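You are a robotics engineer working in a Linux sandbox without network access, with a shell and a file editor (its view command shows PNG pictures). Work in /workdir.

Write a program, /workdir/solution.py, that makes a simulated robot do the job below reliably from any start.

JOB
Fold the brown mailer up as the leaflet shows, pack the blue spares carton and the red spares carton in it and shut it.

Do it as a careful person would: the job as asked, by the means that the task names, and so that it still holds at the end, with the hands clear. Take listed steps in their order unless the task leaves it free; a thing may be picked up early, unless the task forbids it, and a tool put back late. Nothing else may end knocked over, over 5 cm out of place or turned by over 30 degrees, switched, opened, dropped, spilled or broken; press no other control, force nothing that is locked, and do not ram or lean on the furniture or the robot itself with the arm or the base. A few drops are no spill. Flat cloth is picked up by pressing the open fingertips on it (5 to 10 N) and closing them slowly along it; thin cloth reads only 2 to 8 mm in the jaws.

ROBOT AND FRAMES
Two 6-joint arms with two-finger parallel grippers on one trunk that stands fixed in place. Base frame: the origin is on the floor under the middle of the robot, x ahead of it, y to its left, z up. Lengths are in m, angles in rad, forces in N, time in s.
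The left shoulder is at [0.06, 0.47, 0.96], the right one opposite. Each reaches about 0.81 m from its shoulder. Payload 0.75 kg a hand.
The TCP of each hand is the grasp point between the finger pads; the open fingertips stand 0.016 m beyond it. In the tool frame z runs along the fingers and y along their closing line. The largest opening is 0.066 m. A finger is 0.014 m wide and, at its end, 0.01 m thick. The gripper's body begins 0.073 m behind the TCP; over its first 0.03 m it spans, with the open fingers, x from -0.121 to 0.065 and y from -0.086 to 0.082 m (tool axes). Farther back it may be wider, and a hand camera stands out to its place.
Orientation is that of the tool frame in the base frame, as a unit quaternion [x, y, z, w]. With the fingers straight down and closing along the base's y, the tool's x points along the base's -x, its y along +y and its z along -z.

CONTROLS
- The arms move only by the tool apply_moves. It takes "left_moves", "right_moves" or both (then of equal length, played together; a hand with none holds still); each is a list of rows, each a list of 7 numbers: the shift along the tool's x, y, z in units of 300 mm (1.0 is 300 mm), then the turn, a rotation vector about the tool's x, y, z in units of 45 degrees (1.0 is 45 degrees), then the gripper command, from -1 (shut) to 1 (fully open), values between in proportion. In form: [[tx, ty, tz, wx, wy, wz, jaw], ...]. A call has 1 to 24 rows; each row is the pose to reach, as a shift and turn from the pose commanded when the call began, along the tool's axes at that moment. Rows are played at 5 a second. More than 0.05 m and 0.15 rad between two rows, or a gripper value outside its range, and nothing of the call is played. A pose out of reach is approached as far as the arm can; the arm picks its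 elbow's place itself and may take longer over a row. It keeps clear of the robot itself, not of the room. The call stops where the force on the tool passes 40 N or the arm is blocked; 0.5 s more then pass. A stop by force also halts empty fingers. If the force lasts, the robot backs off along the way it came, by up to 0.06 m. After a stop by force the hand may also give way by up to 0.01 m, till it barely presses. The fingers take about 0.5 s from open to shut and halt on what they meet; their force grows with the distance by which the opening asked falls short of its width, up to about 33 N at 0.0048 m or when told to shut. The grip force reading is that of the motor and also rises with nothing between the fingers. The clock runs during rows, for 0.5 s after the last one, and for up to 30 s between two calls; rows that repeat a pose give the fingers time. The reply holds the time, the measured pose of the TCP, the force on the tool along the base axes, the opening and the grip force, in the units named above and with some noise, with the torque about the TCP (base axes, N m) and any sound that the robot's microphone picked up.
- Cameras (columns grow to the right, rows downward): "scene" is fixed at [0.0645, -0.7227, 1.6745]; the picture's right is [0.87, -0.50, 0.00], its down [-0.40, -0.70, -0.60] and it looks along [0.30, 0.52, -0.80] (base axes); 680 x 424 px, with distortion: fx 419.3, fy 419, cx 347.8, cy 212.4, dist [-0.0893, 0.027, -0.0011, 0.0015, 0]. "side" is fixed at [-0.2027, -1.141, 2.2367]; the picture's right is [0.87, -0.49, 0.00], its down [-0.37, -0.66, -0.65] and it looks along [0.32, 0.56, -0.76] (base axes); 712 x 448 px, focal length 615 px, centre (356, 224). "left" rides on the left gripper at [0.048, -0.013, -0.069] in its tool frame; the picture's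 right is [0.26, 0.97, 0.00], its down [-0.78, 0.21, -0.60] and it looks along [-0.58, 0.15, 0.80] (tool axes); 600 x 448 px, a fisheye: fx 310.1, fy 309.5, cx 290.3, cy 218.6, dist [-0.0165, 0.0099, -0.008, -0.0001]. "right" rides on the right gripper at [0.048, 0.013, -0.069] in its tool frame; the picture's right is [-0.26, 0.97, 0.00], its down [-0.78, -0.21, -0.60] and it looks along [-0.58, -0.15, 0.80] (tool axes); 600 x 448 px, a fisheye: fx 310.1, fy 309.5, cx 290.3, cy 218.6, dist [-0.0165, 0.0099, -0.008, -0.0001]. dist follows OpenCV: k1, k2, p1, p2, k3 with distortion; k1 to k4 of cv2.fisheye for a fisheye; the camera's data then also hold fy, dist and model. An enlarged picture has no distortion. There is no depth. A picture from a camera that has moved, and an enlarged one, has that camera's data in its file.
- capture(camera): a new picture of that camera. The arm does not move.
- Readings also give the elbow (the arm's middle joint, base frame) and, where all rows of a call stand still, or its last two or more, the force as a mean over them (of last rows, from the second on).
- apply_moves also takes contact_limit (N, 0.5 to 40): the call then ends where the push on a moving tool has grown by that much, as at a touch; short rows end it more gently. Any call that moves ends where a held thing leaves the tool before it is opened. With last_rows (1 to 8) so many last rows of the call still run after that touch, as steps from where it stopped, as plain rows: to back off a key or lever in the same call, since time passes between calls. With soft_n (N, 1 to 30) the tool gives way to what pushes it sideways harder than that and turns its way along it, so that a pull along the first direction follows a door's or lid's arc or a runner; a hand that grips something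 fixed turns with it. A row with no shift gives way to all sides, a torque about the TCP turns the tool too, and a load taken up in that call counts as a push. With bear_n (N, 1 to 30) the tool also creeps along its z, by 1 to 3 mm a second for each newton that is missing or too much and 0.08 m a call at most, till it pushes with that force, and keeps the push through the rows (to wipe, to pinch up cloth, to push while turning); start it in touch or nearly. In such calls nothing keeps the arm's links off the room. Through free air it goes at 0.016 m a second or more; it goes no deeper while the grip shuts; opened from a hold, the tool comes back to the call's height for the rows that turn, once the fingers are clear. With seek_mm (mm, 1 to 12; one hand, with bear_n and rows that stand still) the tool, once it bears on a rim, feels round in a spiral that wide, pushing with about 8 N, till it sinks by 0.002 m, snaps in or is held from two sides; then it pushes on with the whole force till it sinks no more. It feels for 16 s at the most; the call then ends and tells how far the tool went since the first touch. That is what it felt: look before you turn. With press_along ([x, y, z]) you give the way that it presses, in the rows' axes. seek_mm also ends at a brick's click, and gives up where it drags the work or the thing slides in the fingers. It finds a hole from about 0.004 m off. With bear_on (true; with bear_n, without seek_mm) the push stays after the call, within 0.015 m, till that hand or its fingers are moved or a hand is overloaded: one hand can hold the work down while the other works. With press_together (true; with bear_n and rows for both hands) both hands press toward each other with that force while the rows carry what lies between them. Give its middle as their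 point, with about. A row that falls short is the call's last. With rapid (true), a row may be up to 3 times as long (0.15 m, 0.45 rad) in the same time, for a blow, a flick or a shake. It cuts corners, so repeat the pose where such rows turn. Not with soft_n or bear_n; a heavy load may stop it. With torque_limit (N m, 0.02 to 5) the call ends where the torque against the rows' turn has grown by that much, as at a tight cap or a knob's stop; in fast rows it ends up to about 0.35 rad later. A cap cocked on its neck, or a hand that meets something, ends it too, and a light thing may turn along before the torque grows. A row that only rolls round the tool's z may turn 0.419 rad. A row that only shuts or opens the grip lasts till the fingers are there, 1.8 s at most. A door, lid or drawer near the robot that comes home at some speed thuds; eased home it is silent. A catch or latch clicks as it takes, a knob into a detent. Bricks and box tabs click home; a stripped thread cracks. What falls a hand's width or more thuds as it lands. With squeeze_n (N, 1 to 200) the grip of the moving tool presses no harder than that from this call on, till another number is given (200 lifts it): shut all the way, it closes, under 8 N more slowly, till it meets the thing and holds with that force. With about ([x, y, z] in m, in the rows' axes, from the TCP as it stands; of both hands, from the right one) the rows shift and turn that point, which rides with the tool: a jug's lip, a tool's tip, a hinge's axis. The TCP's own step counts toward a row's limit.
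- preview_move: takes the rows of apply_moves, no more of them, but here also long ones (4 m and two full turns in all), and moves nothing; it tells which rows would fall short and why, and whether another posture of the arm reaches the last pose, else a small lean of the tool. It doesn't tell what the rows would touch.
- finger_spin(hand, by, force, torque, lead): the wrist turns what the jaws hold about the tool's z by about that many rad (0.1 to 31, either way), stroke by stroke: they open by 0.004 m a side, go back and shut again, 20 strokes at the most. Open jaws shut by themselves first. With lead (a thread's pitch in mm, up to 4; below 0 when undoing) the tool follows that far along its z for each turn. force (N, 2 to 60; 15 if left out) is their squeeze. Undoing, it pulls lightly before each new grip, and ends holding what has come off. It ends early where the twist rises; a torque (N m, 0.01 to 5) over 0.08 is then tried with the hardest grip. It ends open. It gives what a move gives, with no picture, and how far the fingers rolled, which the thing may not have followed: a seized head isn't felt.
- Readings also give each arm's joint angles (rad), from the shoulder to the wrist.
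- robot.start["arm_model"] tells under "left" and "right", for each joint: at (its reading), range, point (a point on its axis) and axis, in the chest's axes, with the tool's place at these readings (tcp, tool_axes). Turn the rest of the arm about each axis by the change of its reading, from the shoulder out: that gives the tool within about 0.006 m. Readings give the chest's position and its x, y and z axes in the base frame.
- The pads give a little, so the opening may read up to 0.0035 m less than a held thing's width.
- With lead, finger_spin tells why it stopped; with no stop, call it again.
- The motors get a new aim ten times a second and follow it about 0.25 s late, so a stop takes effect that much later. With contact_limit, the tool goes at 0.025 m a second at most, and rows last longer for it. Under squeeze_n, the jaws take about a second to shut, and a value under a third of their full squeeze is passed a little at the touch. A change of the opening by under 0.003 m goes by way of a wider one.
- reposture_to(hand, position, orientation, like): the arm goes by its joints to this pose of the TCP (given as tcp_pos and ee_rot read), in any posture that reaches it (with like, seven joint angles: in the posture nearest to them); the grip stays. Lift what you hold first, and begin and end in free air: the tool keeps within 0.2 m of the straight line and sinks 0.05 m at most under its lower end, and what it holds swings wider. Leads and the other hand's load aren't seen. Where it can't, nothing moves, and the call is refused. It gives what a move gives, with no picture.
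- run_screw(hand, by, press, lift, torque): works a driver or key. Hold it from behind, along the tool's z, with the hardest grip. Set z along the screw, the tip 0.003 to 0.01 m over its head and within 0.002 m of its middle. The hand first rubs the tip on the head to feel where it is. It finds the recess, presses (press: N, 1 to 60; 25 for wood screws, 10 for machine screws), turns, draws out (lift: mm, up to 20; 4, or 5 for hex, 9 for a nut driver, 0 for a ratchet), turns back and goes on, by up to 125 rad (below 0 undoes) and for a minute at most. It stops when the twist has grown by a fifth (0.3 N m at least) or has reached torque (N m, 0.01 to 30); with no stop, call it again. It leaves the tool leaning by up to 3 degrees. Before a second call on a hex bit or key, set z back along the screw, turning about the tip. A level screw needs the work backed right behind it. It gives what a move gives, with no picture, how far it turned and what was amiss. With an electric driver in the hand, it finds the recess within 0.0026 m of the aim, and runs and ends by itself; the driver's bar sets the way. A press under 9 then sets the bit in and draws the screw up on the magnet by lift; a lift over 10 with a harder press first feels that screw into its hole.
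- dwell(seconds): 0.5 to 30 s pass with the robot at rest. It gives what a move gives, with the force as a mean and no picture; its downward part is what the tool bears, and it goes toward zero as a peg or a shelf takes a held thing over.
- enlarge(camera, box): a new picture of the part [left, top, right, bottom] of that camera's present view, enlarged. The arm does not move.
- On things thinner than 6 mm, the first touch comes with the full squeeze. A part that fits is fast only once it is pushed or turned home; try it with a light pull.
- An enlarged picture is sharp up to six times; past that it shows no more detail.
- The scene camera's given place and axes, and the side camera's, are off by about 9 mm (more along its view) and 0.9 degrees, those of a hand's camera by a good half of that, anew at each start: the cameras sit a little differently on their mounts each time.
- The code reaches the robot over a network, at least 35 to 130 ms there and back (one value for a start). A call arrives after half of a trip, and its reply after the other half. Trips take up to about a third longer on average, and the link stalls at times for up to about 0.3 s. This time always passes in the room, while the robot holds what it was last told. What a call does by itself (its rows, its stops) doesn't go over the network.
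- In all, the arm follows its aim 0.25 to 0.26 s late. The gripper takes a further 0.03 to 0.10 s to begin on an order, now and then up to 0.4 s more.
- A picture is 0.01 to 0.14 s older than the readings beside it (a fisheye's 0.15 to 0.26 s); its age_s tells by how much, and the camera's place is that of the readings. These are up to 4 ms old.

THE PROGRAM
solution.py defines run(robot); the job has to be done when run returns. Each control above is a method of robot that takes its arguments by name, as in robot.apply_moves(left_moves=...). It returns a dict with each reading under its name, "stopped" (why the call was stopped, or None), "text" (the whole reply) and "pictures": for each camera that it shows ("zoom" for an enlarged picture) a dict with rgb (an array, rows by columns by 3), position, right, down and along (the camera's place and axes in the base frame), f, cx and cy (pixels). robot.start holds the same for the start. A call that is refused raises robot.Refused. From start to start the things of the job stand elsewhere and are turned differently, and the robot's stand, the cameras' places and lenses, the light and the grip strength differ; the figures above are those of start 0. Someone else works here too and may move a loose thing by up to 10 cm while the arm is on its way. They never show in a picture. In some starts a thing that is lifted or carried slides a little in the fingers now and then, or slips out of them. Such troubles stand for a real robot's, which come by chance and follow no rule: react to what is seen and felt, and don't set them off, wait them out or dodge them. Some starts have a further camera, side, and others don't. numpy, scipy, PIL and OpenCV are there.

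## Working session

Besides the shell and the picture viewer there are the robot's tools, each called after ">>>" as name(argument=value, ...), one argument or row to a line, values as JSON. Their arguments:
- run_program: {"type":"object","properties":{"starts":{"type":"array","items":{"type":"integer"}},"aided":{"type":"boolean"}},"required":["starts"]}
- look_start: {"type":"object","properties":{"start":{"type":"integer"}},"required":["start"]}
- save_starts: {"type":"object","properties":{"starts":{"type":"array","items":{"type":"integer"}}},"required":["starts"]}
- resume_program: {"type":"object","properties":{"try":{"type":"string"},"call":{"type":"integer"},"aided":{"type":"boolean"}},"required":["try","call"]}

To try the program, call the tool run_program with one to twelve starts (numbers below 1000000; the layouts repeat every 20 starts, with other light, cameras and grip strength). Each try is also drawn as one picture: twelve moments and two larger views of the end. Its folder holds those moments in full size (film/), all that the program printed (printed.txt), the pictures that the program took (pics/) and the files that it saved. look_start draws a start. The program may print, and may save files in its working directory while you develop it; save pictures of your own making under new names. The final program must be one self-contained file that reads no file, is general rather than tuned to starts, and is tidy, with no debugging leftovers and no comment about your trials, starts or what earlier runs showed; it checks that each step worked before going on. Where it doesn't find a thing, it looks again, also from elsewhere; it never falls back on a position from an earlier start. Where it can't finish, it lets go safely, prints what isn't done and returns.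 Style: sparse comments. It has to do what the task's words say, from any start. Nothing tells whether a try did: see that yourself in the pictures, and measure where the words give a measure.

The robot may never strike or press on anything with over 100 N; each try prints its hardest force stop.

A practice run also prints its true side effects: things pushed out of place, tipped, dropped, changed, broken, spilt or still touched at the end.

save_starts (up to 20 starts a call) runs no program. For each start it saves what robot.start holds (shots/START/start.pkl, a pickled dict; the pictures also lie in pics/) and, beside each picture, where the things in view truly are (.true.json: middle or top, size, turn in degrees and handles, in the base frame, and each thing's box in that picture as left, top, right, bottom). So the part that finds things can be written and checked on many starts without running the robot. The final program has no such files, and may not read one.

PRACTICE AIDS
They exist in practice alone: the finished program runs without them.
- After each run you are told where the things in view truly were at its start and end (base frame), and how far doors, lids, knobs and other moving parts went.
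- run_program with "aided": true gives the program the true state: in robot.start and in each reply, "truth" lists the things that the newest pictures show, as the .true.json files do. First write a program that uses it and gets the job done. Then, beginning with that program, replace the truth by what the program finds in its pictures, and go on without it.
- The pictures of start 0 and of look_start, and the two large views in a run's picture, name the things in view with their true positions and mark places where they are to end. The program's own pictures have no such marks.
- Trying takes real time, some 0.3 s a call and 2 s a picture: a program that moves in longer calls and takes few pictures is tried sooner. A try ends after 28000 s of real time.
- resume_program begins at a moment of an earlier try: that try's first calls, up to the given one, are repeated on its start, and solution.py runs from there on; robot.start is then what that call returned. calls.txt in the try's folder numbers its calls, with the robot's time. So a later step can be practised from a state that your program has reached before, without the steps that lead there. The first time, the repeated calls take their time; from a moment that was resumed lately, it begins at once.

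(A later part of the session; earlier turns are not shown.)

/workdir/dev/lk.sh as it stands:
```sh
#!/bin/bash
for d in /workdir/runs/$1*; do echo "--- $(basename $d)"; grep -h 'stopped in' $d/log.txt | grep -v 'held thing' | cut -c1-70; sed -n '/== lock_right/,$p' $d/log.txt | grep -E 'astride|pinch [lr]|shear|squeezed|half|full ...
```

>>> run_program(
  starts=[841,847,820,412,842],
  aided=true,
)

```text
start 841: the program ran to its end; ended at 323 s after 142 calls; force stops 1, the hardest at 40 N; side effects: mailer right inner is still touched; picture: runs/081_start841/film.png
truly, at the start (base frame, m): brown mailer middle [0.385, 0.196, 0.741], turned -85.0 degrees; blue spares carton middle [0.545, -0.174, 0.748], turned -113.0 degrees; brown mailer inside top [0.389, 0.196, 0.743], turned -85.0 degrees; red spares carton middle [0.545, -0.029, 0.748], turned 107.0 degrees; brown mailer front wall middle [0.305, 0.188, 0.741], turned to 0.0 degrees (shut 90.0, open 0.0); brown mailer left front ear middle [0.295, 0.3, 0.741], turned to -0.0 degrees (shut 90.0, open 0.0); brown mailer left outer wall middle [0.373, 0.318, 0.741], turned to -0.0 degrees (shut 90.0, open 0.0); brown mailer left wall top middle [0.37, 0.35, 0.741], turned to -0.0 degrees (shut 90.0, open 0.0); brown mailer back wall middle [0.465, 0.204, 0.741], turned to -0.0 degrees (shut 90.0, open 0.0); brown mailer left back ear middle [0.453, 0.315, 0.741], turned to 0.0 degrees (shut 90.0, open 0.0); brown mailer left inner wall middle [0.367, 0.381, 0.741], turned to -0.0 degrees (shut 90.0, open 0.0); brown mailer right front ear middle [0.317, 0.076, 0.741], turned to -0.0 degrees (shut 90.0, open 0.0); brown mailer right outer wall middle [0.397, 0.074, 0.741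], turned to -0.0 degrees (shut 90.0, open 0.0); brown mailer right back ear middle [0.474, 0.091, 0.741], turned to 0.0 degrees (shut 90.0, open 0.0); brown mailer right wall top middle [0.4, 0.042, 0.741], turned to -0.0 degrees (shut 90.0, open 0.0); brown mailer lid middle [0.544, 0.211, 0.741], turned to -0.0 degrees (shut 90.0, open 0.0)
truly, at the end (base frame, m): brown mailer middle [0.39, 0.132, 0.742], turned -67.0 degrees; blue spares carton middle [0.545, -0.174, 0.748], turned -113.0 degrees; brown mailer inside top [0.394, 0.133, 0.743], turned -67.0 degrees; red spares carton middle [0.545, -0.029, 0.748], turned 107.0 degrees; brown mailer right inner wall middle [0.464, -0.039, 0.741], turned to 0.5 degrees (shut 90.0, open 0.0); brown mailer right wall top middle [0.451, -0.01, 0.741], turned to 0.1 degrees (shut 90.0, open 0.0); brown mailer right outer wall middle [0.439, 0.019, 0.742], turned to -0.8 degrees (shut 90.0, open 0.0); brown mailer right front ear middle [0.381, 0.006, 0.769], turned to -12.7 degrees (shut 90.0, open 0.0); brown mailer right back ear middle [0.487, 0.052, 0.769], turned to -7.3 degrees (shut 90.0, open 0.0); brown mailer right lid wing middle [0.487, 0.062, 0.85], turned to 0.0 degrees (shut 90.0, open 0.0); brown mailer left lid wing middle [0.405, 0.251, 0.849], turned to 0.0 degrees (shut 90.0, open 0.0); brown mailer left inner wall middle [0.316, 0.303, 0.742], turned to 0.0 degrees (shut 90.0, open 0.0); brown mailer left front ear middle [0.292, 0.211, 0.769], turned to -12.7 degrees (shut 90.0, open 0.0); brown mailer front wall middle [0.341, 0.111, 0.77], turned to 86.7 degrees (shut 90.0, open 0.0); brown mailer back wall middle [0.44, 0.153, 0.771], turned to 84.6 degrees (shut 90.0, open 0.0); brown mailer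 left wall top middle [0.328, 0.274, 0.742], turned to -0.0 degrees (shut 90.0, open 0.0)
truly, parts that move: brown mailer front wall turns from 90 (shut) to 0 (open) degrees: 0 at the start, 0 to 146.6 on the way, 86.7 at the end; brown mailer left front ear turns from 90 (shut) to 0 (open) degrees: -0 at the start, -27.9 to 0.1 on the way, -12.7 at the end; brown mailer left outer wall turns from 90 (shut) to 0 (open) degrees: -0 at the start, -0 to 1 on the way, 0.1 at the end; brown mailer left wall top turns from 90 (shut) to 0 (open) degrees: -0 at the start, -0.1 to -0 on the way, -0 at the end; brown mailer back wall turns from 90 (shut) to 0 (open) degrees: -0 at the start, -0 to 145.1 on the way, 84.6 at the end; brown mailer left back ear turns from 90 (shut) to 0 (open) degrees: 0 at the start, -20 to 0 on the way, -7.3 at the end; brown mailer left inner wall turns from 90 (shut) to 0 (open) degrees: -0 at the start, -0 to 0.1 on the way, 0 at the end; brown mailer right front ear turns from 90 (shut) to 0 (open) degrees: -0 at the start, -27.9 to 0.1 on the way, -12.7 at the end

start 847: the program ran to its end; ended at 342 s after 155 calls; force stops 1, the hardest at 40 N; side effects: mailer right inner is still touched; picture: runs/081_start847/film.png
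truly, at the start (base frame, m): brown mailer middle [0.308, 0.064, 0.741], turned -84.0 degrees; blue spares carton middle [0.46, -0.127, 0.748], turned 41.0 degrees; brown mailer inside top [0.312, 0.064, 0.743], turned -84.0 degrees; red spares carton middle [0.559, -0.122, 0.748], turned -5.0 degrees; brown mailer left back ear middle [0.375, 0.184, 0.741], turned to 0.0 degrees (shut 90.0, open 0.0); brown mailer left lid wing middle [0.456, 0.183, 0.741], turned to 0.0 degrees (shut 90.0, open 0.0); brown mailer left outer wall middle [0.295, 0.186, 0.741], turned to -0.0 degrees (shut 90.0, open 0.0); brown mailer left wall top middle [0.292, 0.218, 0.741], turned to -0.0 degrees (shut 90.0, open 0.0); brown mailer back wall middle [0.388, 0.072, 0.741], turned to -0.0 degrees (shut 90.0, open 0.0); brown mailer left inner wall middle [0.289, 0.249, 0.741], turned to -0.0 degrees (shut 90.0, open 0.0); brown mailer lid middle [0.467, 0.081, 0.741], turned to -0.0 degrees (shut 90.0, open 0.0); brown mailer left front ear middle [0.218, 0.167, 0.741], turned to -0.0 degrees (shut 90.0, open 0.0); brown mailer right inner wall middle [0.327, -0.121, 0.741], turned to -0.0 degrees (shut 90.0, open 0.0); brown mailer tuck flap middle [0.541, 0.088, 0.741], turned to -0.0 degrees (shut 90.0, open 0.0); brown mailer front wall middle [0.228, 0.055, 0.741], turned to -0.0 degrees (shut 90.0, open 0.0); brown mailer right wall top middle [0.324, -0.09, 0.741], turned to -0.0 degrees (shut 90.0, open 0.0)
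truly, at the end (base frame, m): brown mailer middle [0.392, 0.124, 0.742], turned -67.0 degrees; blue spares carton middle [0.497, -0.169, 0.748], turned 40.0 degrees; brown mailer inside top [0.395, 0.126, 0.743], turned -67.0 degrees; red spares carton middle [0.559, -0.122, 0.748], turned -5.0 degrees; brown mailer right inner wall middle [0.464, -0.047, 0.741], turned to 0.5 degrees (shut 90.0, open 0.0); brown mailer right wall top middle [0.452, -0.018, 0.741], turned to 0.1 degrees (shut 90.0, open 0.0); brown mailer right outer wall middle [0.439, 0.011, 0.742], turned to -0.7 degrees (shut 90.0, open 0.0); brown mailer right back ear middle [0.488, 0.043, 0.769], turned to -6.0 degrees (shut 90.0, open 0.0); brown mailer right front ear middle [0.382, -0.001, 0.769], turned to -14.0 degrees (shut 90.0, open 0.0); brown mailer right lid wing middle [0.489, 0.054, 0.85], turned to 0.0 degrees (shut 90.0, open 0.0); brown mailer left lid wing middle [0.408, 0.244, 0.849], turned to 0.0 degrees (shut 90.0, open 0.0); brown mailer left inner wall middle [0.319, 0.296, 0.742], turned to 0.0 degrees (shut 90.0, open 0.0); brown mailer left front ear middle [0.294, 0.204, 0.769], turned to -14.0 degrees (shut 90.0, open 0.0); brown mailer left back ear middle [0.4, 0.25, 0.769], turned to -6.0 degrees (shut 90.0, open 0.0); brown mailer back wall middle [0.442, 0.146, 0.771], turned to 84.2 degrees (shut 90.0, open 0.0); brown mailer front wall middle [0.343, 0.104, 0.77], turned to 87.2 degrees (shut 90.0, open 0.0)
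truly, parts that move: brown mailer left back ear turns from 90 (shut) to 0 (open) degrees: 0 at the start, -18.4 to 0 on the way, -6 at the end; brown mailer left lid wing turns from 90 (shut) to 0 (open) degrees: 0 at the start, 0 to 0.1 on the way, 0 at the end; brown mailer left outer wall turns from 90 (shut) to 0 (open) degrees: -0 at the start, -0 to 1 on the way, 0.2 at the end; brown mailer left wall top turns from 90 (shut) to 0 (open) degrees: -0 at the start, -0.2 to -0 on the way, -0.1 at the end; brown mailer back wall turns from 90 (shut) to 0 (open) degrees: -0 at the start, -0 to 144.5 on the way, 84.2 at the end; brown mailer left inner wall turns from 90 (shut) to 0 (open) degrees: -0 at the start, -0 to 0.2 on the way, 0 at the end; brown mailer lid turns from 90 (shut) to 0 (open) degrees: -0 at the start, -1.6 to 11.2 on the way, 0.6 at the end; brown mailer left front ear turns from 90 (shut) to 0 (open) degrees: -0 at the start, -29.9 to 0.1 on the way, -14 at the end

start 820: the program ran to its end; ended at 288 s after 132 calls; force stops 0; side effects: mailer right inner is still touched; picture: runs/081_start820/film.png
truly, at the start (base frame, m): brown mailer middle [0.394, 0.149, 0.741], turned -70.0 degrees; blue spares carton middle [0.54, -0.163, 0.748], turned 89.0 degrees; brown mailer inside top [0.397, 0.15, 0.743], turned -70.0 degrees; red spares carton middle [0.564, -0.001, 0.748], turned 158.0 degrees; brown mailer right inner wall middle [0.457, -0.026, 0.741], turned to -0.0 degrees (shut 90.0, open 0.0); brown mailer front wall middle [0.318, 0.122, 0.741], turned to 0.0 degrees (shut 90.0, open 0.0); brown mailer right wall top middle [0.446, 0.003, 0.741], turned to -0.0 degrees (shut 90.0, open 0.0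); brown mailer right front ear middle [0.357, 0.016, 0.741], turned to -0.0 degrees (shut 90.0, open 0.0); brown mailer left front ear middle [0.281, 0.228, 0.741], turned to -0.0 degrees (shut 90.0, open 0.0); brown mailer right outer wall middle [0.435, 0.034, 0.741], turned to -0.0 degrees (shut 90.0, open 0.0); brown mailer left outer wall middle [0.352, 0.264, 0.741], turned to -0.0 degrees (shut 90.0, open 0.0); brown mailer left wall top middle [0.341, 0.295, 0.741], turned to -0.0 degrees (shut 90.0, open 0.0); brown mailer back wall middle [0.469, 0.176, 0.741], turned to -0.0 degrees (shut 90.0, open 0.0); brown mailer left back ear middle [0.43, 0.282, 0.741], turned to 0.0 degrees (shut 90.0, open 0.0); fifth rib middle [0.459, -0.373, 0.762], turned 0.0 degrees; brown mailer left inner wall middle [0.33, 0.324, 0.741], turned to -0.0 degrees (shut 90.0, open 0.0)
truly, at the end (base frame, m): brown mailer middle [0.377, 0.13, 0.742], turned -66.0 degrees; blue spares carton middle [0.54, -0.163, 0.748], turned 89.0 degrees; brown mailer inside top [0.381, 0.131, 0.743], turned -66.0 degrees; red spares carton middle [0.565, -0.048, 0.748], turned 156.0 degrees; brown mailer right inner wall middle [0.454, -0.04, 0.741], turned to 0.5 degrees (shut 90.0, open 0.0); brown mailer right wall top middle [0.441, -0.011, 0.741], turned to 0.1 degrees (shut 90.0, open 0.0); brown mailer right outer wall middle [0.428, 0.018, 0.742], turned to -0.8 degrees (shut 90.0, open 0.0); brown mailer right front ear middle [0.37, 0.004, 0.769], turned to -12.0 degrees (shut 90.0, open 0.0); brown mailer right back ear middle [0.475, 0.051, 0.769], turned to -6.7 degrees (shut 90.0, open 0.0); brown mailer right lid wing middle [0.47, 0.059, 0.85], turned to 0.8 degrees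 (shut 90.0, open 0.0); brown mailer left lid wing middle [0.386, 0.247, 0.849], turned to 0.8 degrees (shut 90.0, open 0.0); brown mailer left inner wall middle [0.301, 0.3, 0.742], turned to 0.0 degrees (shut 90.0, open 0.0); brown mailer left back ear middle [0.383, 0.255, 0.769], turned to -6.7 degrees (shut 90.0, open 0.0); brown mailer left front ear middle [0.278, 0.208, 0.769], turned to -12.0 degrees (shut 90.0, open 0.0); brown mailer left wall top middle [0.314, 0.271, 0.742], turned to -0.0 degrees (shut 90.0, open 0.0); brown mailer front wall middle [0.329, 0.108, 0.77], turned to 86.3 degrees (shut 90.0, open 0.0)
truly, parts that move: brown mailer right inner wall turns from 90 (shut) to 0 (open) degrees: -0 at the start, -0 to 0.5 on the way, 0.5 at the end; brown mailer front wall turns from 90 (shut) to 0 (open) degrees: 0 at the start, 0 to 145.9 on the way, 86.3 at the end; brown mailer right wall top turns from 90 (shut) to 0 (open) degrees: -0 at the start, -0.4 to 0.1 on the way, 0.1 at the end; brown mailer right front ear turns from 90 (shut) to 0 (open) degrees: -0 at the start, -26.6 to -0 on the way, -12 at the end; brown mailer left front ear turns from 90 (shut) to 0 (open) degrees: -0 at the start, -26.6 to 0.3 on the way, -12 at the end; brown mailer right outer wall turns from 90 (shut) to 0 (open) degrees: -0 at the start, -0.8 to 0.9 on the way, -0.8 at the end; brown mailer left outer wall turns from 90 (shut) to 0 (open) degrees: -0 at the start, -0 to 1 on the way, 0.8 at the end; brown mailer left wall top turns from 90 (shut) to 0 (open) degrees: -0 at the start, -0.2 to -0 on the way, -0 at the end

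start 412: the program ran to its end; ended at 287 s after 131 calls; force stops 0; side effects: mailer right inner is still touched; picture: runs/081_start412/film.png
truly, at the start (base frame, m): brown mailer middle [0.404, 0.206, 0.741], turned -94.0 degrees; blue spares carton middle [0.524, -0.104, 0.748], turned -101.0 degrees; brown mailer inside top [0.408, 0.206, 0.743], turned -94.0 degrees; red spares carton middle [0.569, 0.0, 0.748], turned 134.0 degrees; wing jig middle [0.539, -0.62, 0.763], turned -90.0 degrees; brown mailer front wall middle [0.324, 0.212, 0.741], turned to 0.0 degrees (shut 90.0, open 0.0); brown mailer left front ear middle [0.333, 0.324, 0.741], turned to -0.0 degrees (shut 90.0, open 0.0); brown mailer left outer wall middle [0.413, 0.329, 0.741], turned to -0.0 degrees (shut 90.0, open 0.0); brown mailer right front ear middle [0.317, 0.1, 0.741], turned to -0.0 degrees (shut 90.0, open 0.0); brown mailer back wall middle [0.485, 0.201, 0.741], turned to -0.0 degrees (shut 90.0, open 0.0); brown mailer left wall top middle [0.415, 0.361, 0.741], turned to -0.0 degrees (shut 90.0, open 0.0); brown mailer right outer wall middle [0.395, 0.084, 0.741], turned to -0.0 degrees (shut 90.0, open 0.0); brown mailer left back ear middle [0.491, 0.313, 0.741], turned to 0.0 degrees (shut 90.0, open 0.0); brown mailer left inner wall middle [0.418, 0.392, 0.741], turned to -0.0 degrees (shut 90.0, open 0.0); brown mailer right wall top middle [0.393, 0.052, 0.741], turned to -0.0 degrees (shut 90.0, open 0.0); brown mailer right back ear middle [0.475, 0.089, 0.741], turned to 0.0 degrees (shut 90.0, open 0.0)
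truly, at the end (base frame, m): brown mailer middle [0.379, 0.129, 0.742], turned -68.0 degrees; blue spares carton middle [0.524, -0.104, 0.748], turned -101.0 degrees; brown mailer inside top [0.382, 0.13, 0.743], turned -68.0 degrees; red spares carton middle [0.597, -0.079, 0.748], turned 130.0 degrees; brown mailer right inner wall middle [0.449, -0.044, 0.741], turned to 0.6 degrees (shut 90.0, open 0.0); brown mailer right wall top middle [0.437, -0.014, 0.741], turned to 0.1 degrees (shut 90.0, open 0.0); brown mailer right outer wall middle [0.425, 0.016, 0.742], turned to -0.8 degrees (shut 90.0, open 0.0); brown mailer right back ear middle [0.474, 0.047, 0.769], turned to -7.7 degrees (shut 90.0, open 0.0); brown mailer right front ear middle [0.367, 0.004, 0.769], turned to -13.2 degrees (shut 90.0, open 0.0); brown mailer right lid wing middle [0.472, 0.056, 0.85], turned to 0.1 degrees (shut 90.0, open 0.0); brown mailer left lid wing middle [0.394, 0.247, 0.849], turned to 0.0 degrees (shut 90.0, open 0.0); brown mailer left inner wall middle [0.308, 0.301, 0.742], turned to 0.1 degrees (shut 90.0, open 0.0); brown mailer left front ear middle [0.283, 0.211, 0.769], turned to -13.2 degrees (shut 90.0, open 0.0); brown mailer front wall middle [0.33, 0.109, 0.77], turned to 87.0 degrees (shut 90.0, open 0.0); brown mailer left back ear middle [0.389, 0.254, 0.769], turned to -7.7 degrees (shut 90.0, open 0.0); brown mailer left wall top middle [0.32, 0.272, 0.742], turned to -0.1 degrees (shut 90.0, open 0.0)
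truly, parts that move: brown mailer front wall turns from 90 (shut) to 0 (open) degrees: 0 at the start, 0 to 147.1 on the way, 87 at the end; brown mailer left front ear turns from 90 (shut) to 0 (open) degrees: -0 at the start, -28.3 to 0.1 on the way, -13.2 at the end; brown mailer left outer wall turns from 90 (shut) to 0 (open) degrees: -0 at the start, -0 to 0.9 on the way, 0.2 at the end; brown mailer right front ear turns from 90 (shut) to 0 (open) degrees: -0 at the start, -28.3 to -0 on the way, -13.2 at the end; brown mailer back wall turns from 90 (shut) to 0 (open) degrees: -0 at the start, -0 to 145.4 on the way, 85 at the end; brown mailer left wall top turns from 90 (shut) to 0 (open) degrees: -0 at the start, -0.2 to -0 on the way, -0.1 at the end; brown mailer right outer wall turns from 90 (shut) to 0 (open) degrees: -0 at the start, -0.9 to 0.7 on the way, -0.8 at the end; brown mailer left back ear turns from 90 (shut) to 0 (open) degrees: 0 at the start, -20.8 to 0 on the way, -7.7 at the end

start 842: the program ran to its end; ended at 341 s after 161 calls; force stops 0; side effects: mailer right inner is still touched; picture: runs/081_start842/film.png
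truly, at the start (base frame, m): brown mailer middle [0.348, 0.133, 0.741], turned -55.0 degrees; blue spares carton middle [0.419, -0.15, 0.748], turned 30.0 degrees; brown mailer inside top [0.351, 0.135, 0.743], turned -55.0 degrees; red spares carton middle [0.581, -0.14, 0.748], turned 97.0 degrees; brown mailer back wall middle [0.414, 0.179, 0.741], turned to -0.0 degrees (shut 90.0, open 0.0); brown mailer left back ear middle [0.349, 0.27, 0.741], turned to 0.0 degrees (shut 90.0, open 0.0); brown mailer left outer wall middle [0.278, 0.234, 0.741], turned to -0.0 degrees (shut 90.0, open 0.0); brown mailer left wall top middle [0.26, 0.26, 0.741], turned to -0.0 degrees (shut 90.0, open 0.0); brown mailer left lid wing middle [0.421, 0.309, 0.741], turned to 0.0 degrees (shut 90.0, open 0.0); brown mailer lid middle [0.479, 0.224, 0.741], turned to -0.0 degrees (shut 90.0, open 0.0); brown mailer left inner wall middle [0.242, 0.286, 0.741], turned to -0.0 degrees (shut 90.0, open 0.0); brown mailer front wall middle [0.282, 0.087, 0.741], turned to 0.0 degrees (shut 90.0, open 0.0); brown mailer left front ear middle [0.219, 0.18, 0.741], turned to -0.0 degrees (shut 90.0, open 0.0); brown mailer right back ear middle [0.477, 0.086, 0.741], turned to 0.0 degrees (shut 90.0, open 0.0); brown mailer right outer wall middle [0.418, 0.032, 0.741], turned to -0.0 degrees (shut 90.0, open 0.0); brown mailer tuck flap middle [0.541, 0.267, 0.741], turned to -0.0 degrees (shut 90.0, open 0.0)
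truly, at the end (base frame, m): brown mailer middle [0.375, 0.124, 0.742], turned -66.0 degrees; blue spares carton middle [0.482, -0.155, 0.748], turned 30.0 degrees; brown mailer inside top [0.379, 0.126, 0.743], turned -66.0 degrees; red spares carton middle [0.581, -0.14, 0.748], turned 97.0 degrees; brown mailer right inner wall middle [0.451, -0.046, 0.741], turned to 0.5 degrees (shut 90.0, open 0.0); brown mailer right wall top middle [0.438, -0.017, 0.741], turned to 0.0 degrees (shut 90.0, open 0.0); brown mailer right outer wall middle [0.425, 0.012, 0.742], turned to -0.7 degrees (shut 90.0, open 0.0); brown mailer right back ear middle [0.473, 0.045, 0.769], turned to -8.7 degrees (shut 90.0, open 0.0); brown mailer right front ear middle [0.367, -0.002, 0.769], turned to -15.7 degrees (shut 90.0, open 0.0); brown mailer left lid wing middle [0.38, 0.239, 0.849], turned to 0.0 degrees (shut 90.0, open 0.0); brown mailer right lid wing middle [0.464, 0.051, 0.85], turned to 0.4 degrees (shut 90.0, open 0.0); brown mailer left inner wall middle [0.299, 0.294, 0.742], turned to 0.1 degrees (shut 90.0, open 0.0); brown mailer left back ear middle [0.381, 0.25, 0.769], turned to -8.7 degrees (shut 90.0, open 0.0); brown mailer left wall top middle [0.312, 0.265, 0.742], turned to -0.1 degrees (shut 90.0, open 0.0); brown mailer left front ear middle [0.276, 0.202, 0.769], turned to -15.7 degrees (shut 90.0, open 0.0); brown mailer front wall middle [0.327, 0.102, 0.77], turned to 87.3 degrees (shut 90.0, open 0.0)
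truly, parts that move: brown mailer back wall turns from 90 (shut) to 0 (open) degrees: -0 at the start, -0 to 146 on the way, 86.2 at the end; brown mailer left back ear turns from 90 (shut) to 0 (open) degrees: 0 at the start, -22.3 to 0.1 on the way, -8.7 at the end; brown mailer left outer wall turns from 90 (shut) to 0 (open) degrees: -0 at the start, -0 to 0.9 on the way, 0.2 at the end; brown mailer left wall top turns from 90 (shut) to 0 (open) degrees: -0 at the start, -0.5 to -0 on the way, -0.1 at the end; brown mailer left lid wing turns from 90 (shut) to 0 (open) degrees: 0 at the start, 0 to 0 on the way, 0 at the end; brown mailer lid turns from 90 (shut) to 0 (open) degrees: -0 at the start, -0 to 23 on the way, 8 at the end; brown mailer left inner wall turns from 90 (shut) to 0 (open) degrees: -0 at the start, -0 to 0.6 on the way, 0.1 at the end; brown mailer front wall turns from 90 (shut) to 0 (open) degrees: 0 at the start, 0 to 148.1 on the way, 87.3 at the end
```

```bash
cd /workdir; for d in runs/081_*; do echo "=== $d"; grep -E 'FORCE|TEXT|^ > |^== ' $d/log.txt | cut -c1-130 | awk '/FORCE/{n++; if(n%1==0) printf "%s%s:%s/%s ", $3,$2,$4,$NF; next} {printf "\n%s  ", $0}'; echo; done; grep FORCE runs/081_start841/log.txt | sed -n '10,30p'
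```

```text
=== runs/081_start412

== get_ready  
 > slide_to red -1 f42/l39 [604.0, -92.0]  
== start_back  
 > drag [355.0, 135.0, 349.1]  
 > drag [355.0, 135.0, 349.1]  r59:26.47/20.0 
 > lift_lid  r62:29.59/20.0 r63:28.25/20.0 r64:27.28/20.0 r66:26.63/20.0 r67:27.14/20.0 
 > lift_lid  r70:26.19/20.0 r71:26.44/20.0 r72:26.81/20.0 r74:25.29/20.0 r75:26.15/20.0 
== raise_front  
 > drag [385.0, 125.0, 349.1]  l92:27.59/22.0 
 > lift_front  l95:28.58/22.0 l96:26.9/22.0 l97:27.33/22.0 l98:24.4/3.47 l100:25.57/22.0 l101:25.2/22.0 l102:25.5/22.0 
 > fold_front 146 8  l105:25.91/22.0 l106:25.22/22.0 l107:25.26/22.0 l108:25.24/5.29 l109:25.15/22.0 l110:25.17/22.0 l112:25.84/22.0 l113:25.32/22.0 l114:25.36/22.0 
== raise_back  l117:24.92/22.0 l118:24.05/22.0 
 > fold_back 155 6  
=== runs/081_start820

== get_ready  
 > slide_to red -1 f42/l29 [568.0, -56.0]  
== start_back  
 > drag [355.0, 135.0, 349.1]  r50:25.1/20.0 
 > lift_lid  r53:25.52/20.0 r54:26.87/20.0 r55:25.7/20.0 r57:25.93/20.0 r58:25.77/20.0 
 > lift_lid  r61:24.43/20.0 r62:24.94/20.0 r63:24.91/20.0 r65:24.57/20.0 r66:24.98/20.0 
== raise_front  
 > drag [385.0, 125.0, 349.1]  l83:24.75/22.0 
 > lift_front  l86:26.26/22.0 l87:25.63/22.0 l88:24.43/22.0 l91:24.33/22.0 l93:24.57/22.0 
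 > lift_front  l96:24.39/22.0 l97:24.05/22.0 r99:26.31/3.47 l101:24.11/22.0 l102:24.4/22.0 l103:24.52/22.0 
 > fold_front 146 8  l106:24.02/22.0 l110:24.44/22.0 l111:24.26/22.0 l114:24.67/22.0 l115:24.55/22.0 
== raise_back  
 > fold_back 155 6  
=== runs/081_start841

== get_ready  
== start_back  
 > drag [355.0, 135.0, 349.1]  
 > drag [355.0, 135.0, 349.1]  r46:27.41/20.0 
 > lift_lid  r49:25.96/20.0 r50:26.28/20.0 r51:25.62/20.0 r53:25.71/20.0 r54:25.89/20.0 
 > lift_lid  r57:25.07/20.0 r58:25.87/20.0 r59:25.01/20.0 r61:24.85/20.0 r62:25.23/20.0 
== raise_front  
 > drag [385.0, 125.0, 349.1]  l79:24.97/22.0 
 > lift_front  l82:24.66/22.0 l83:24.64/22.0 l84:24.64/22.0 r85:25.89/3.47 
 > fold_front 146 8  l92:24.39/22.0 l94:24.17/22.0 
   TEXT 95 stopped in row 5 (left hand): the force on the tool passed its limit at 40 N (the readings are from after the stop); th  
 > fold_front 146 8  l116:25.12/22.0 l117:24.07/22.0 l119:24.33/22.0 l120:24.33/22.0 l123:24.38/22.0 l125:24.42/22.0 
== raise_back  
 > fold_back 155 6  
=== runs/081_start842

== get_ready  
 > slide_to blue -1 f7/l0 [496.0, -140.0]  
 > find_carton blue  
 > slide_to blue -1 f6/l0 [448.0, -188.0]  
 > slide_to blue -1 f6/l0 [484.0, -152.0]  
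== start_back  
 > drag [355.0, 135.0, 349.1]  
 > drag [355.0, 135.0, 349.1]  l82:25.54/5.81 r89:25.75/20.0 
 > lift_lid  r92:24.21/20.0 r93:26.07/20.0 r94:25.76/20.0 r96:26.3/20.0 r97:25.49/20.0 
 > lift_lid  r100:26.07/20.0 r101:25.14/20.0 r102:25.24/20.0 r104:25.15/20.0 r105:25.6/20.0 
== raise_front  
 > drag [385.0, 125.0, 349.1]  l122:30.49/22.0 
 > lift_front  l125:30.88/22.0 l126:31.33/22.0 l127:30.02/22.0 l128:27.76/3.47 l130:30.35/22.0 l131:27.86/22.0 l132:28.86/22.0 
 > fold_front 146 8  l135:29.36/22.0 l136:29.02/22.0 l137:28.19/22.0 l138:28.06/5.29 l139:27.84/22.0 l140:28.93/22.0 l142:28.74/22.0 l143:27.29/22.0 l144:27.53/22.0 
== raise_back  l147:27.68/22.0 l148:26.44/22.0 
 > fold_back 155 6  
=== runs/081_start847

== get_ready  
 > slide_to blue -1 f5/l0 [496.0, -164.0]  
== start_back  
 > drag [355.0, 135.0, 349.1]  
 > drag [355.0, 135.0, 349.1]  r59:27.95/20.0 
 > lift_lid  r62:25.01/20.0 r63:28.13/20.0 r64:26.26/20.0 r66:26.47/20.0 r67:26.43/20.0 
 > lift_lid  r70:25.65/20.0 r71:26.37/20.0 r72:26.26/20.0 r74:25.84/20.0 r75:24.8/20.0 
== raise_front  
 > drag [385.0, 125.0, 349.1]  l92:26.36/22.0 
 > lift_front  l95:25.81/22.0 l96:25.44/22.0 l97:25.38/22.0 l98:24.58/3.47 l100:25.17/22.0 l101:26.29/22.0 l102:25.05/22.0 
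 > fold_front 146 8  l105:24.95/22.0 l106:25.32/22.0 l107:24.33/22.0 
   TEXT 108 stopped in row 5 (left hand): the force on the tool passed its limit at 40 N (the readings are from after the stop); t  l111:24.45/0.0 l112:24.46/0.0 l126:27.96/22.0 
 > fold_front 146 8  l129:28.25/22.0 l130:28.83/22.0 l131:28.05/22.0 l132:27.88/5.29 l133:27.48/5.29 l134:27.73/22.0 l136:26.94/22.0 l137:27.89/22.0 l138:27.88/22.0 
== raise_back  l141:28.11/22.0 l142:26.05/22.0 
 > fold_back 155 6  
      FORCE 61 r 24.85 [-0.4, -2.7, 24.7] asked 20.0
      FORCE 62 r 25.23 [-0.7, -2.5, 25.1] asked 20.0
      FORCE 79 l 24.97 [-4.8, 5.4, 23.9] asked 22.0
      FORCE 82 l 24.66 [-3.5, 3.9, 24.1] asked 22.0
      FORCE 83 l 24.64 [-3.3, 3.9, 24.1] asked 22.0
      FORCE 84 l 24.64 [-2.7, 3.8, 24.2] asked 22.0
      FORCE 85 r 25.89 [-13.3, -22.0, 3.1] asked 3.47
      FORCE 92 l 24.39 [-0.6, 3.0, 24.2] asked 22.0
      FORCE 94 l 24.17 [-0.6, 1.8, 24.1] asked 22.0
      FORCE 116 l 25.12 [-0.5, 0.9, 25.1] asked 22.0
      FORCE 117 l 24.07 [-1.6, 1.0, 24.0] asked 22.0
      FORCE 119 l 24.33 [0.1, 1.1, 24.3] asked 22.0
      FORCE 120 l 24.33 [0.2, 1.2, 24.3] asked 22.0
      FORCE 123 l 24.38 [-1.1, 1.7, 24.3] asked 22.0
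      FORCE 125 l 24.42 [-1.0, 2.2, 24.3] asked 22.0
```

```bash
cd /workdir; for r in 081_start841 081_start847; do grep -B8 -A6 'passed its limit' runs/$r/log.txt | cut -c1-220; echo; done; sed -n 90,97p runs/081_start841/calls.txt; cat runs/081_start841/printed.txt | tail
```

```text
   w022 touch r [-116.6, -45.2, 0.8] e [1.3, -2.2, 0.3] w 0.0 g 23.9 B=25  | box err 2 3 0.2 tilt 0
      FORCE 85 r 25.89 [-13.3, -22.0, 3.1] asked 3.47
   w023 stroke r [-81.5, -47.4, 53.6] e [1.8, -4.4, -1.2] w 0.0 g 24.3 B=25 F=63  | box err 4 3 1.2 tilt 0
## o024 91 OK 0.99 at [382, 129, 21] moved [3, 0, 1]  err 1 3 -0 B=23 F=27 Lid=3
 > fold_front 146 8
      FORCE 92 l 24.39 [-0.6, 3.0, 24.2] asked 22.0
      FORCE 94 l 24.17 [-0.6, 1.8, 24.1] asked 22.0
   w024 touch r [-67.7, -69.8, 12.8] e [1.9, -3.1, -1.4] w 65.8 g 0.2 B=25 F=29  | box err 1 3 -0.1 tilt 0
   TEXT 95 stopped in row 5 (left hand): the force on the tool passed its limit at 40 N (the readings are from after the stop); the commanded pose is now the measured one
   w025 STOPPED a move was cut short l [31.3, -0.7, 4.9] e [1.5, -1.3, -2.9] w 0.0 g 0.1 B=25 F=31  | box err 7 4 0.9 tilt 0
   detour right [345.1, 40.8, 761.0]
   detour left [411.1, 139.5, 745.7]
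## o026 111 OK 0.98 at [390, 130, 22] moved [8, 1, 1]  err 2 2 0 B=23 F=27
## o027 115 OK 0.99 at [390, 130, 22] moved [0, 0, 0]  err 2 2 0 B=23 F=27
 > fold_front 146 8

      FORCE 101 l 26.29 [-1.8, 4.7, 25.8] asked 22.0
      FORCE 102 l 25.05 [-2.6, 3.3, 24.7] asked 22.0
## o028 104 OK 1.00 at [379, 128, 22] moved [2, 0, 1]  err 4 -4 -1 B=21 F=25 Lid=4(0)
 > fold_front 146 8
      FORCE 105 l 24.95 [-0.4, 3.5, 24.7] asked 22.0
      FORCE 106 l 25.32 [-0.9, 3.2, 25.1] asked 22.0
      FORCE 107 l 24.33 [-1.2, 3.8, 24.0] asked 22.0
   w028 touch r [-68.0, -70.8, 11.6] e [2.3, -4.2, -1.1] w 65.9 g 0.1 B=23 F=28  | box err 4 -5 -0.8 tilt 0
   TEXT 108 stopped in row 5 (left hand): the force on the tool passed its limit at 40 N (the readings are from after the stop); the commanded pose is now the measured one
   w029 STOPPED a move was cut short l [34.3, 0.4, 4.9] e [4.2, -0.2, -3.0] w 0.1 g 0.1 B=23 F=30  | box err 11 -3 0.2 tilt 0
   detour right [346.0, 38.3, 761.7]
      FORCE 111 l 24.45 [4.1, -0.4, 24.1] asked 0.0
      FORCE 112 l 24.46 [4.1, 0.9, 24.1] asked 0.0
   detour left [411.1, 141.1, 745.9]
## o030 124 OK 0.99 at [389, 130, 22] moved [9, 2, 1]  err 3 -5 -0 B=22 F=25

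90 185.5 s enlarge
91 185.7 s capture
92 191.8 s apply_moves
93 194.8 s apply_moves
94 196.6 s apply_moves
95 198.3 s apply_moves
96 199.2 s reposture_to
97 199.3 s enlarge
```

```bash
cd /workdir; python3 - <<'E'
import cv2,numpy as np
ims=[cv2.imread(p) for p in ('runs/081_start841/w025.png','runs/081_start847/w029.png','runs/079_start820/w021.png','runs/079_start820/w029.png')]
print([i.shape for i in ims])
ims=[cv2.resize(i,(760,470)) for i in ims]
cv2.imwrite('v/m.png',np.vstack([np.hstack(ims[:2]),np.hstack(ims[2:])]))
E
cat dev/dry2.py | head -60
```

```text
[(423, 680, 3), (423, 680, 3), (423, 680, 3), (423, 680, 3)]
"""dry run of the whole job on saved starts. usage: dry2.py start [v]"""
import sys,json,glob
A=sys.argv[1:]; sys.argv=sys.argv[:1]; __name__='x'
exec(open('/workdir/dev/dry.py').read())
def truth(s):
    T={}
    for f in glob.glob('/workdir/shots/%d/**/*.true.json'%s,recursive=True):
        d=json.load(open(f)); d=d if isinstance(d,list) else d.get('things',d)
        for t in d: T[t['name']]=t
    return T
def fake(j,n):
    k=n if isinstance(n,str) else n[0]; a=j.angles.get(n,0)
    return {'back':25 if a<16 else 86 if a<50 else 76 if j.angles.get(('back ear',RIGHT),0)<50 or j.last=='fold_ear' else 87,'front':30 if a<16 else 87 if j.last!='fold_ear' else 72,'front ear':96,'back ear':93,'outer':18,'wing':101,'tuck':103,'lid':90}[k]
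Dev.fake=fake; Dev.capture=Dev.see=lambda *a:None
VERB='v' in A; _play=play; _log=log
def log(*a):
    if a[0]==' >': J.last=a[1]
    if 'STOPPED' in str(a[:2]): print(a)
    if a[0]=='   detour': a=a+(J.stage,J.last)
    if VERB or a[0] in('FAILED',) or a[1] in('slide_to','stow') or (a[1]=='drag' and abs(wrap(J.place[2]))>.75): print('  #',*[np.round(x).astype(int).tolist() if isinstance(x,np.ndarray) else round(x,2) if isinstance(x,float) else x for x in a if np.ndim(x)<2])
def quiet(j,rows,**o):
    n=max(len(j.arm[s].trace) for s in rows); hh=(999,)
    for k in list(range(0,n,2))+[n-1]:
        cur={s:(j.arm[s].trace[min(k,len(j.arm[s].trace)-1)] if s in rows and j.arm[s].trace else (j.arm[s].q,j.arm[s].jaw)) for s in SIDES}
        T={s:j.arm[s].forward(cur[s][0]+j.arm[s].offsets) for s in SIDES}
        if np.linalg.norm(T[1][:3,3]-T[-1][:3,3])<.33: hh=min(hh,hh_gap(T[LEFT],cur[LEFT][1],T[RIGHT],cur[RIGHT][1]))
    for s in rows:
        for q,_ in j.arm[s].trace[::2]:
            P=carry(j.arm[s].forward(q+j.arm[s].offsets)@TO_TIP,HULL); m=np.min(P[P[:,2]<.843,0],initial=1)
            if m<.183: print('  BENCH',NAME[s],round(m,3),j.stage,j.last); break
    if hh[0]<15: print('  HH',hh,j.stage,j.last,list(rows))
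    for s in rows:
        a=j.arm[s]; a.sent=rows[s][-1][0] if rows[s][-1] else a.sent; a.joints=a.q.copy(); a.reading=a.forward(a.q); a.width=(a.jaw+1)*.033; a.trace=[]
    return True
def play2(j,rows,*aa,**o):
    r=(_play if VERB and (len(A)<3 or j.stage in A[2:]) else quiet)(j,rows)
    for s in rows:
        if j.arm[s].jaw==SHUT: j.arm[s].width=.005 if j.last!='stow' else .037
    if j.last=='pinch_side': j.clicks+=1
    return r
Hands.play=play2; play=play2
_stow=Dev.stow
def stow(j,c,h,v):
    _stow(j,c,h,v); j.packed[c]=np.r_[-.01,v/1000,0]; del j.cartons[c]
Dev.stow=stow
LASTQ=[None]; _solve=Arm.solve
def solve(a,tip,q):
    r=_solve(a,tip,q); LASTQ[0]=(a.name,tip[:3,3].round(3).tolist(),np.degrees(r[0]).round().astype(int).tolist(),round(r[1],4)); return r
Arm.solve=solve
def _tr(j,side,tag,pic=False):
    if 'STOPPED' in tag: print('  STOPPED',j.stage,j.last,LASTQ[0]); raise Failed(tag)
Dev.trace=_tr
_ps=Folder.pad_stance
def pad_stance(j,side,path,*a):
    R=_ps(j,side,path,*a)
    if R is not None and side==LEFT and len(path)==3 and 'p' in A: print('     pad',NAME[side],path[[0,-1],:2].round(2).tolist(),'facing %d lean %d'%(np.degrees(np.arctan2(-R[1,0],-R[0,0])),np.degrees(np.arcsin(-R[2,0]))))
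    return R
Folder.pad_stance=pad_stance
def main(s,moved=None):
    global J
```

View /workdir/v/m.png

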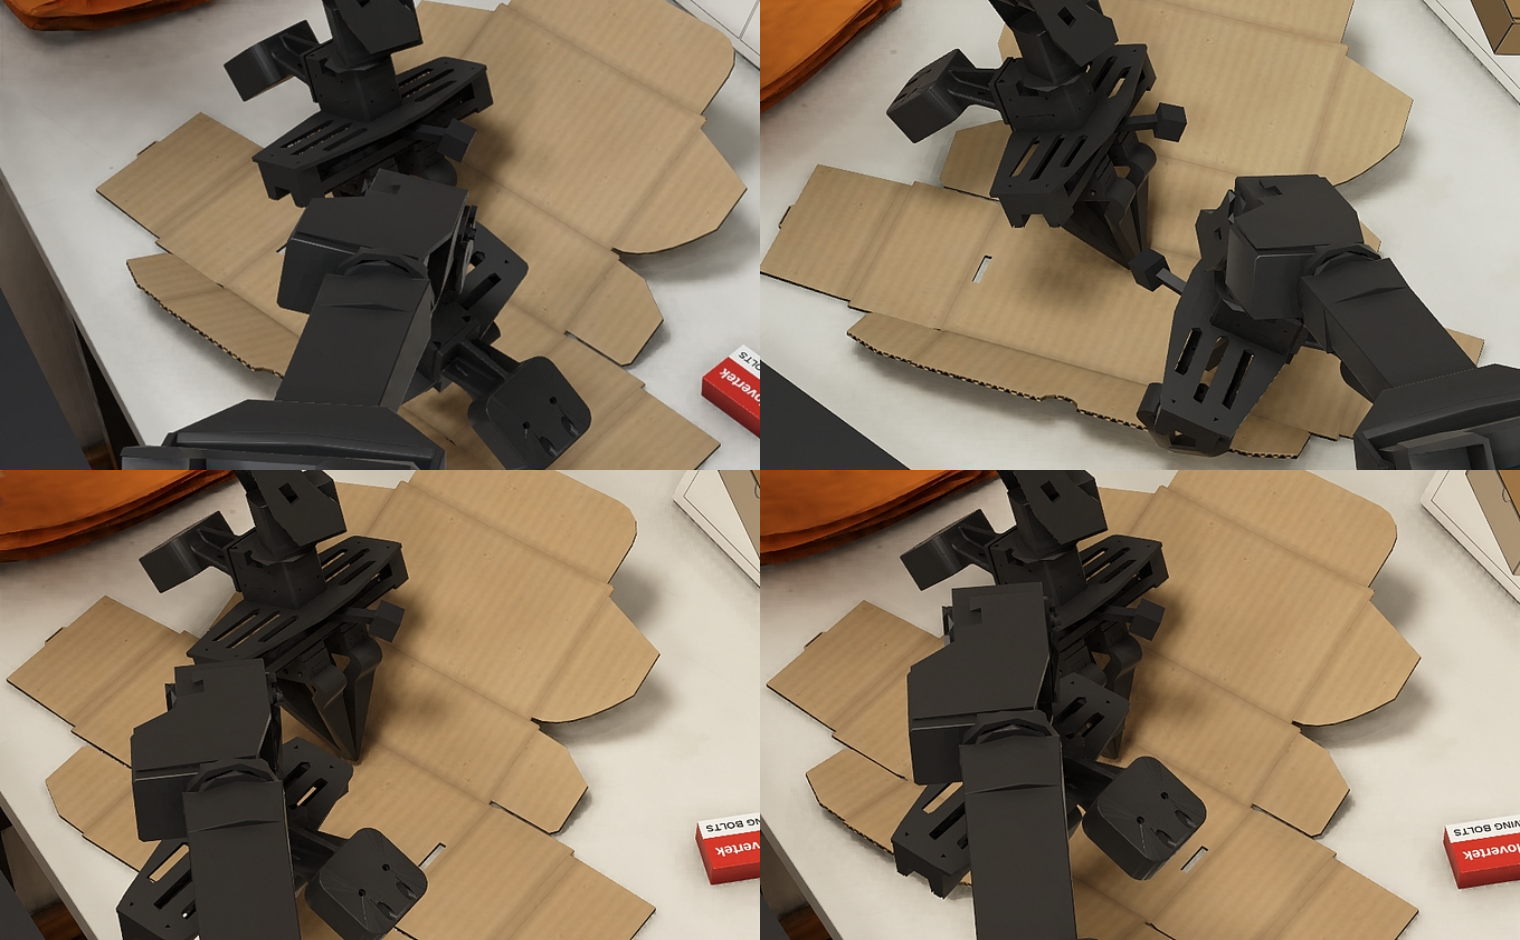

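```bash
cd /workdir; for d in runs/06[89]_* runs/07[0-46]_*; do [ -f $d/log.txt ] && awk -v d=$d '/^ > pinch_side/{if(n)print n; n=0} / pinch [lr] /{n++} END{if(n)print n}' $d/log.txt; done | sort | uniq -c; dev/lk.sh 080 | grep -A14 '845' | cut -c1-170 | head -50
```

```text
     39 1
     32 2
      4 3
      5 4
--- 080_start845
astride r [-15.4, -82.4, 23.3] w 21.3 g 10.2 B=85 rI=69 rTp=93  |  -8 -4 -0.4 tilt 0
pinch r [-14.1, -89.2, 12.1] w 11.3 g 3.2 B=85 rI=107 rTp=70  |  -8 -6 -0.4 tilt 0
   shear 18 16 3.5
squeezed r [-13.4, -89.3, 42.8] w 8.7 g 22.7 B=85 rI=106 rTp=74  |  -7 -5 -1.4 tilt 0
   CLICK
half r [-16.5, -93.2, 32.9] w 12.4 g 19.8 B=85 rI=100 rTp=80  |  -7 -8 -1.4 tilt 0
full r [-15.7, -94.0, 32.9] w 15.9 g 20.7 B=85 rI=100 rTp=81  |  -7 -7 -1.4 tilt 0
back r [-14.7, -91.7, 38.4] w 11.8 g 0.1 B=85 rI=100 rTp=80  |  -5 -7 -1.4 tilt 0
astride l [-15.0, 81.2, 23.0] w 21.7 g 9.9 B=85 lI=71 lTp=91 rI=100 rTp=80  |  -7 -8 -0.3 tilt 0
   CLICK
pinch l [-15.0, 92.6, 8.4] w 10.7 g 0.7 B=85 lI=99 lTp=81 rI=100 rTp=80  |  -7 -3 -0.3 tilt 0
--- 080_start847
   TEXT 108 stopped in row 24 (left hand): the force on the tool passe
astride r [-11.7, -80.7, 29.0] w 21.7 g 8.3 B=82 rI=108 rTp=51  |  1 -2 -0.1 tilt 0
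```

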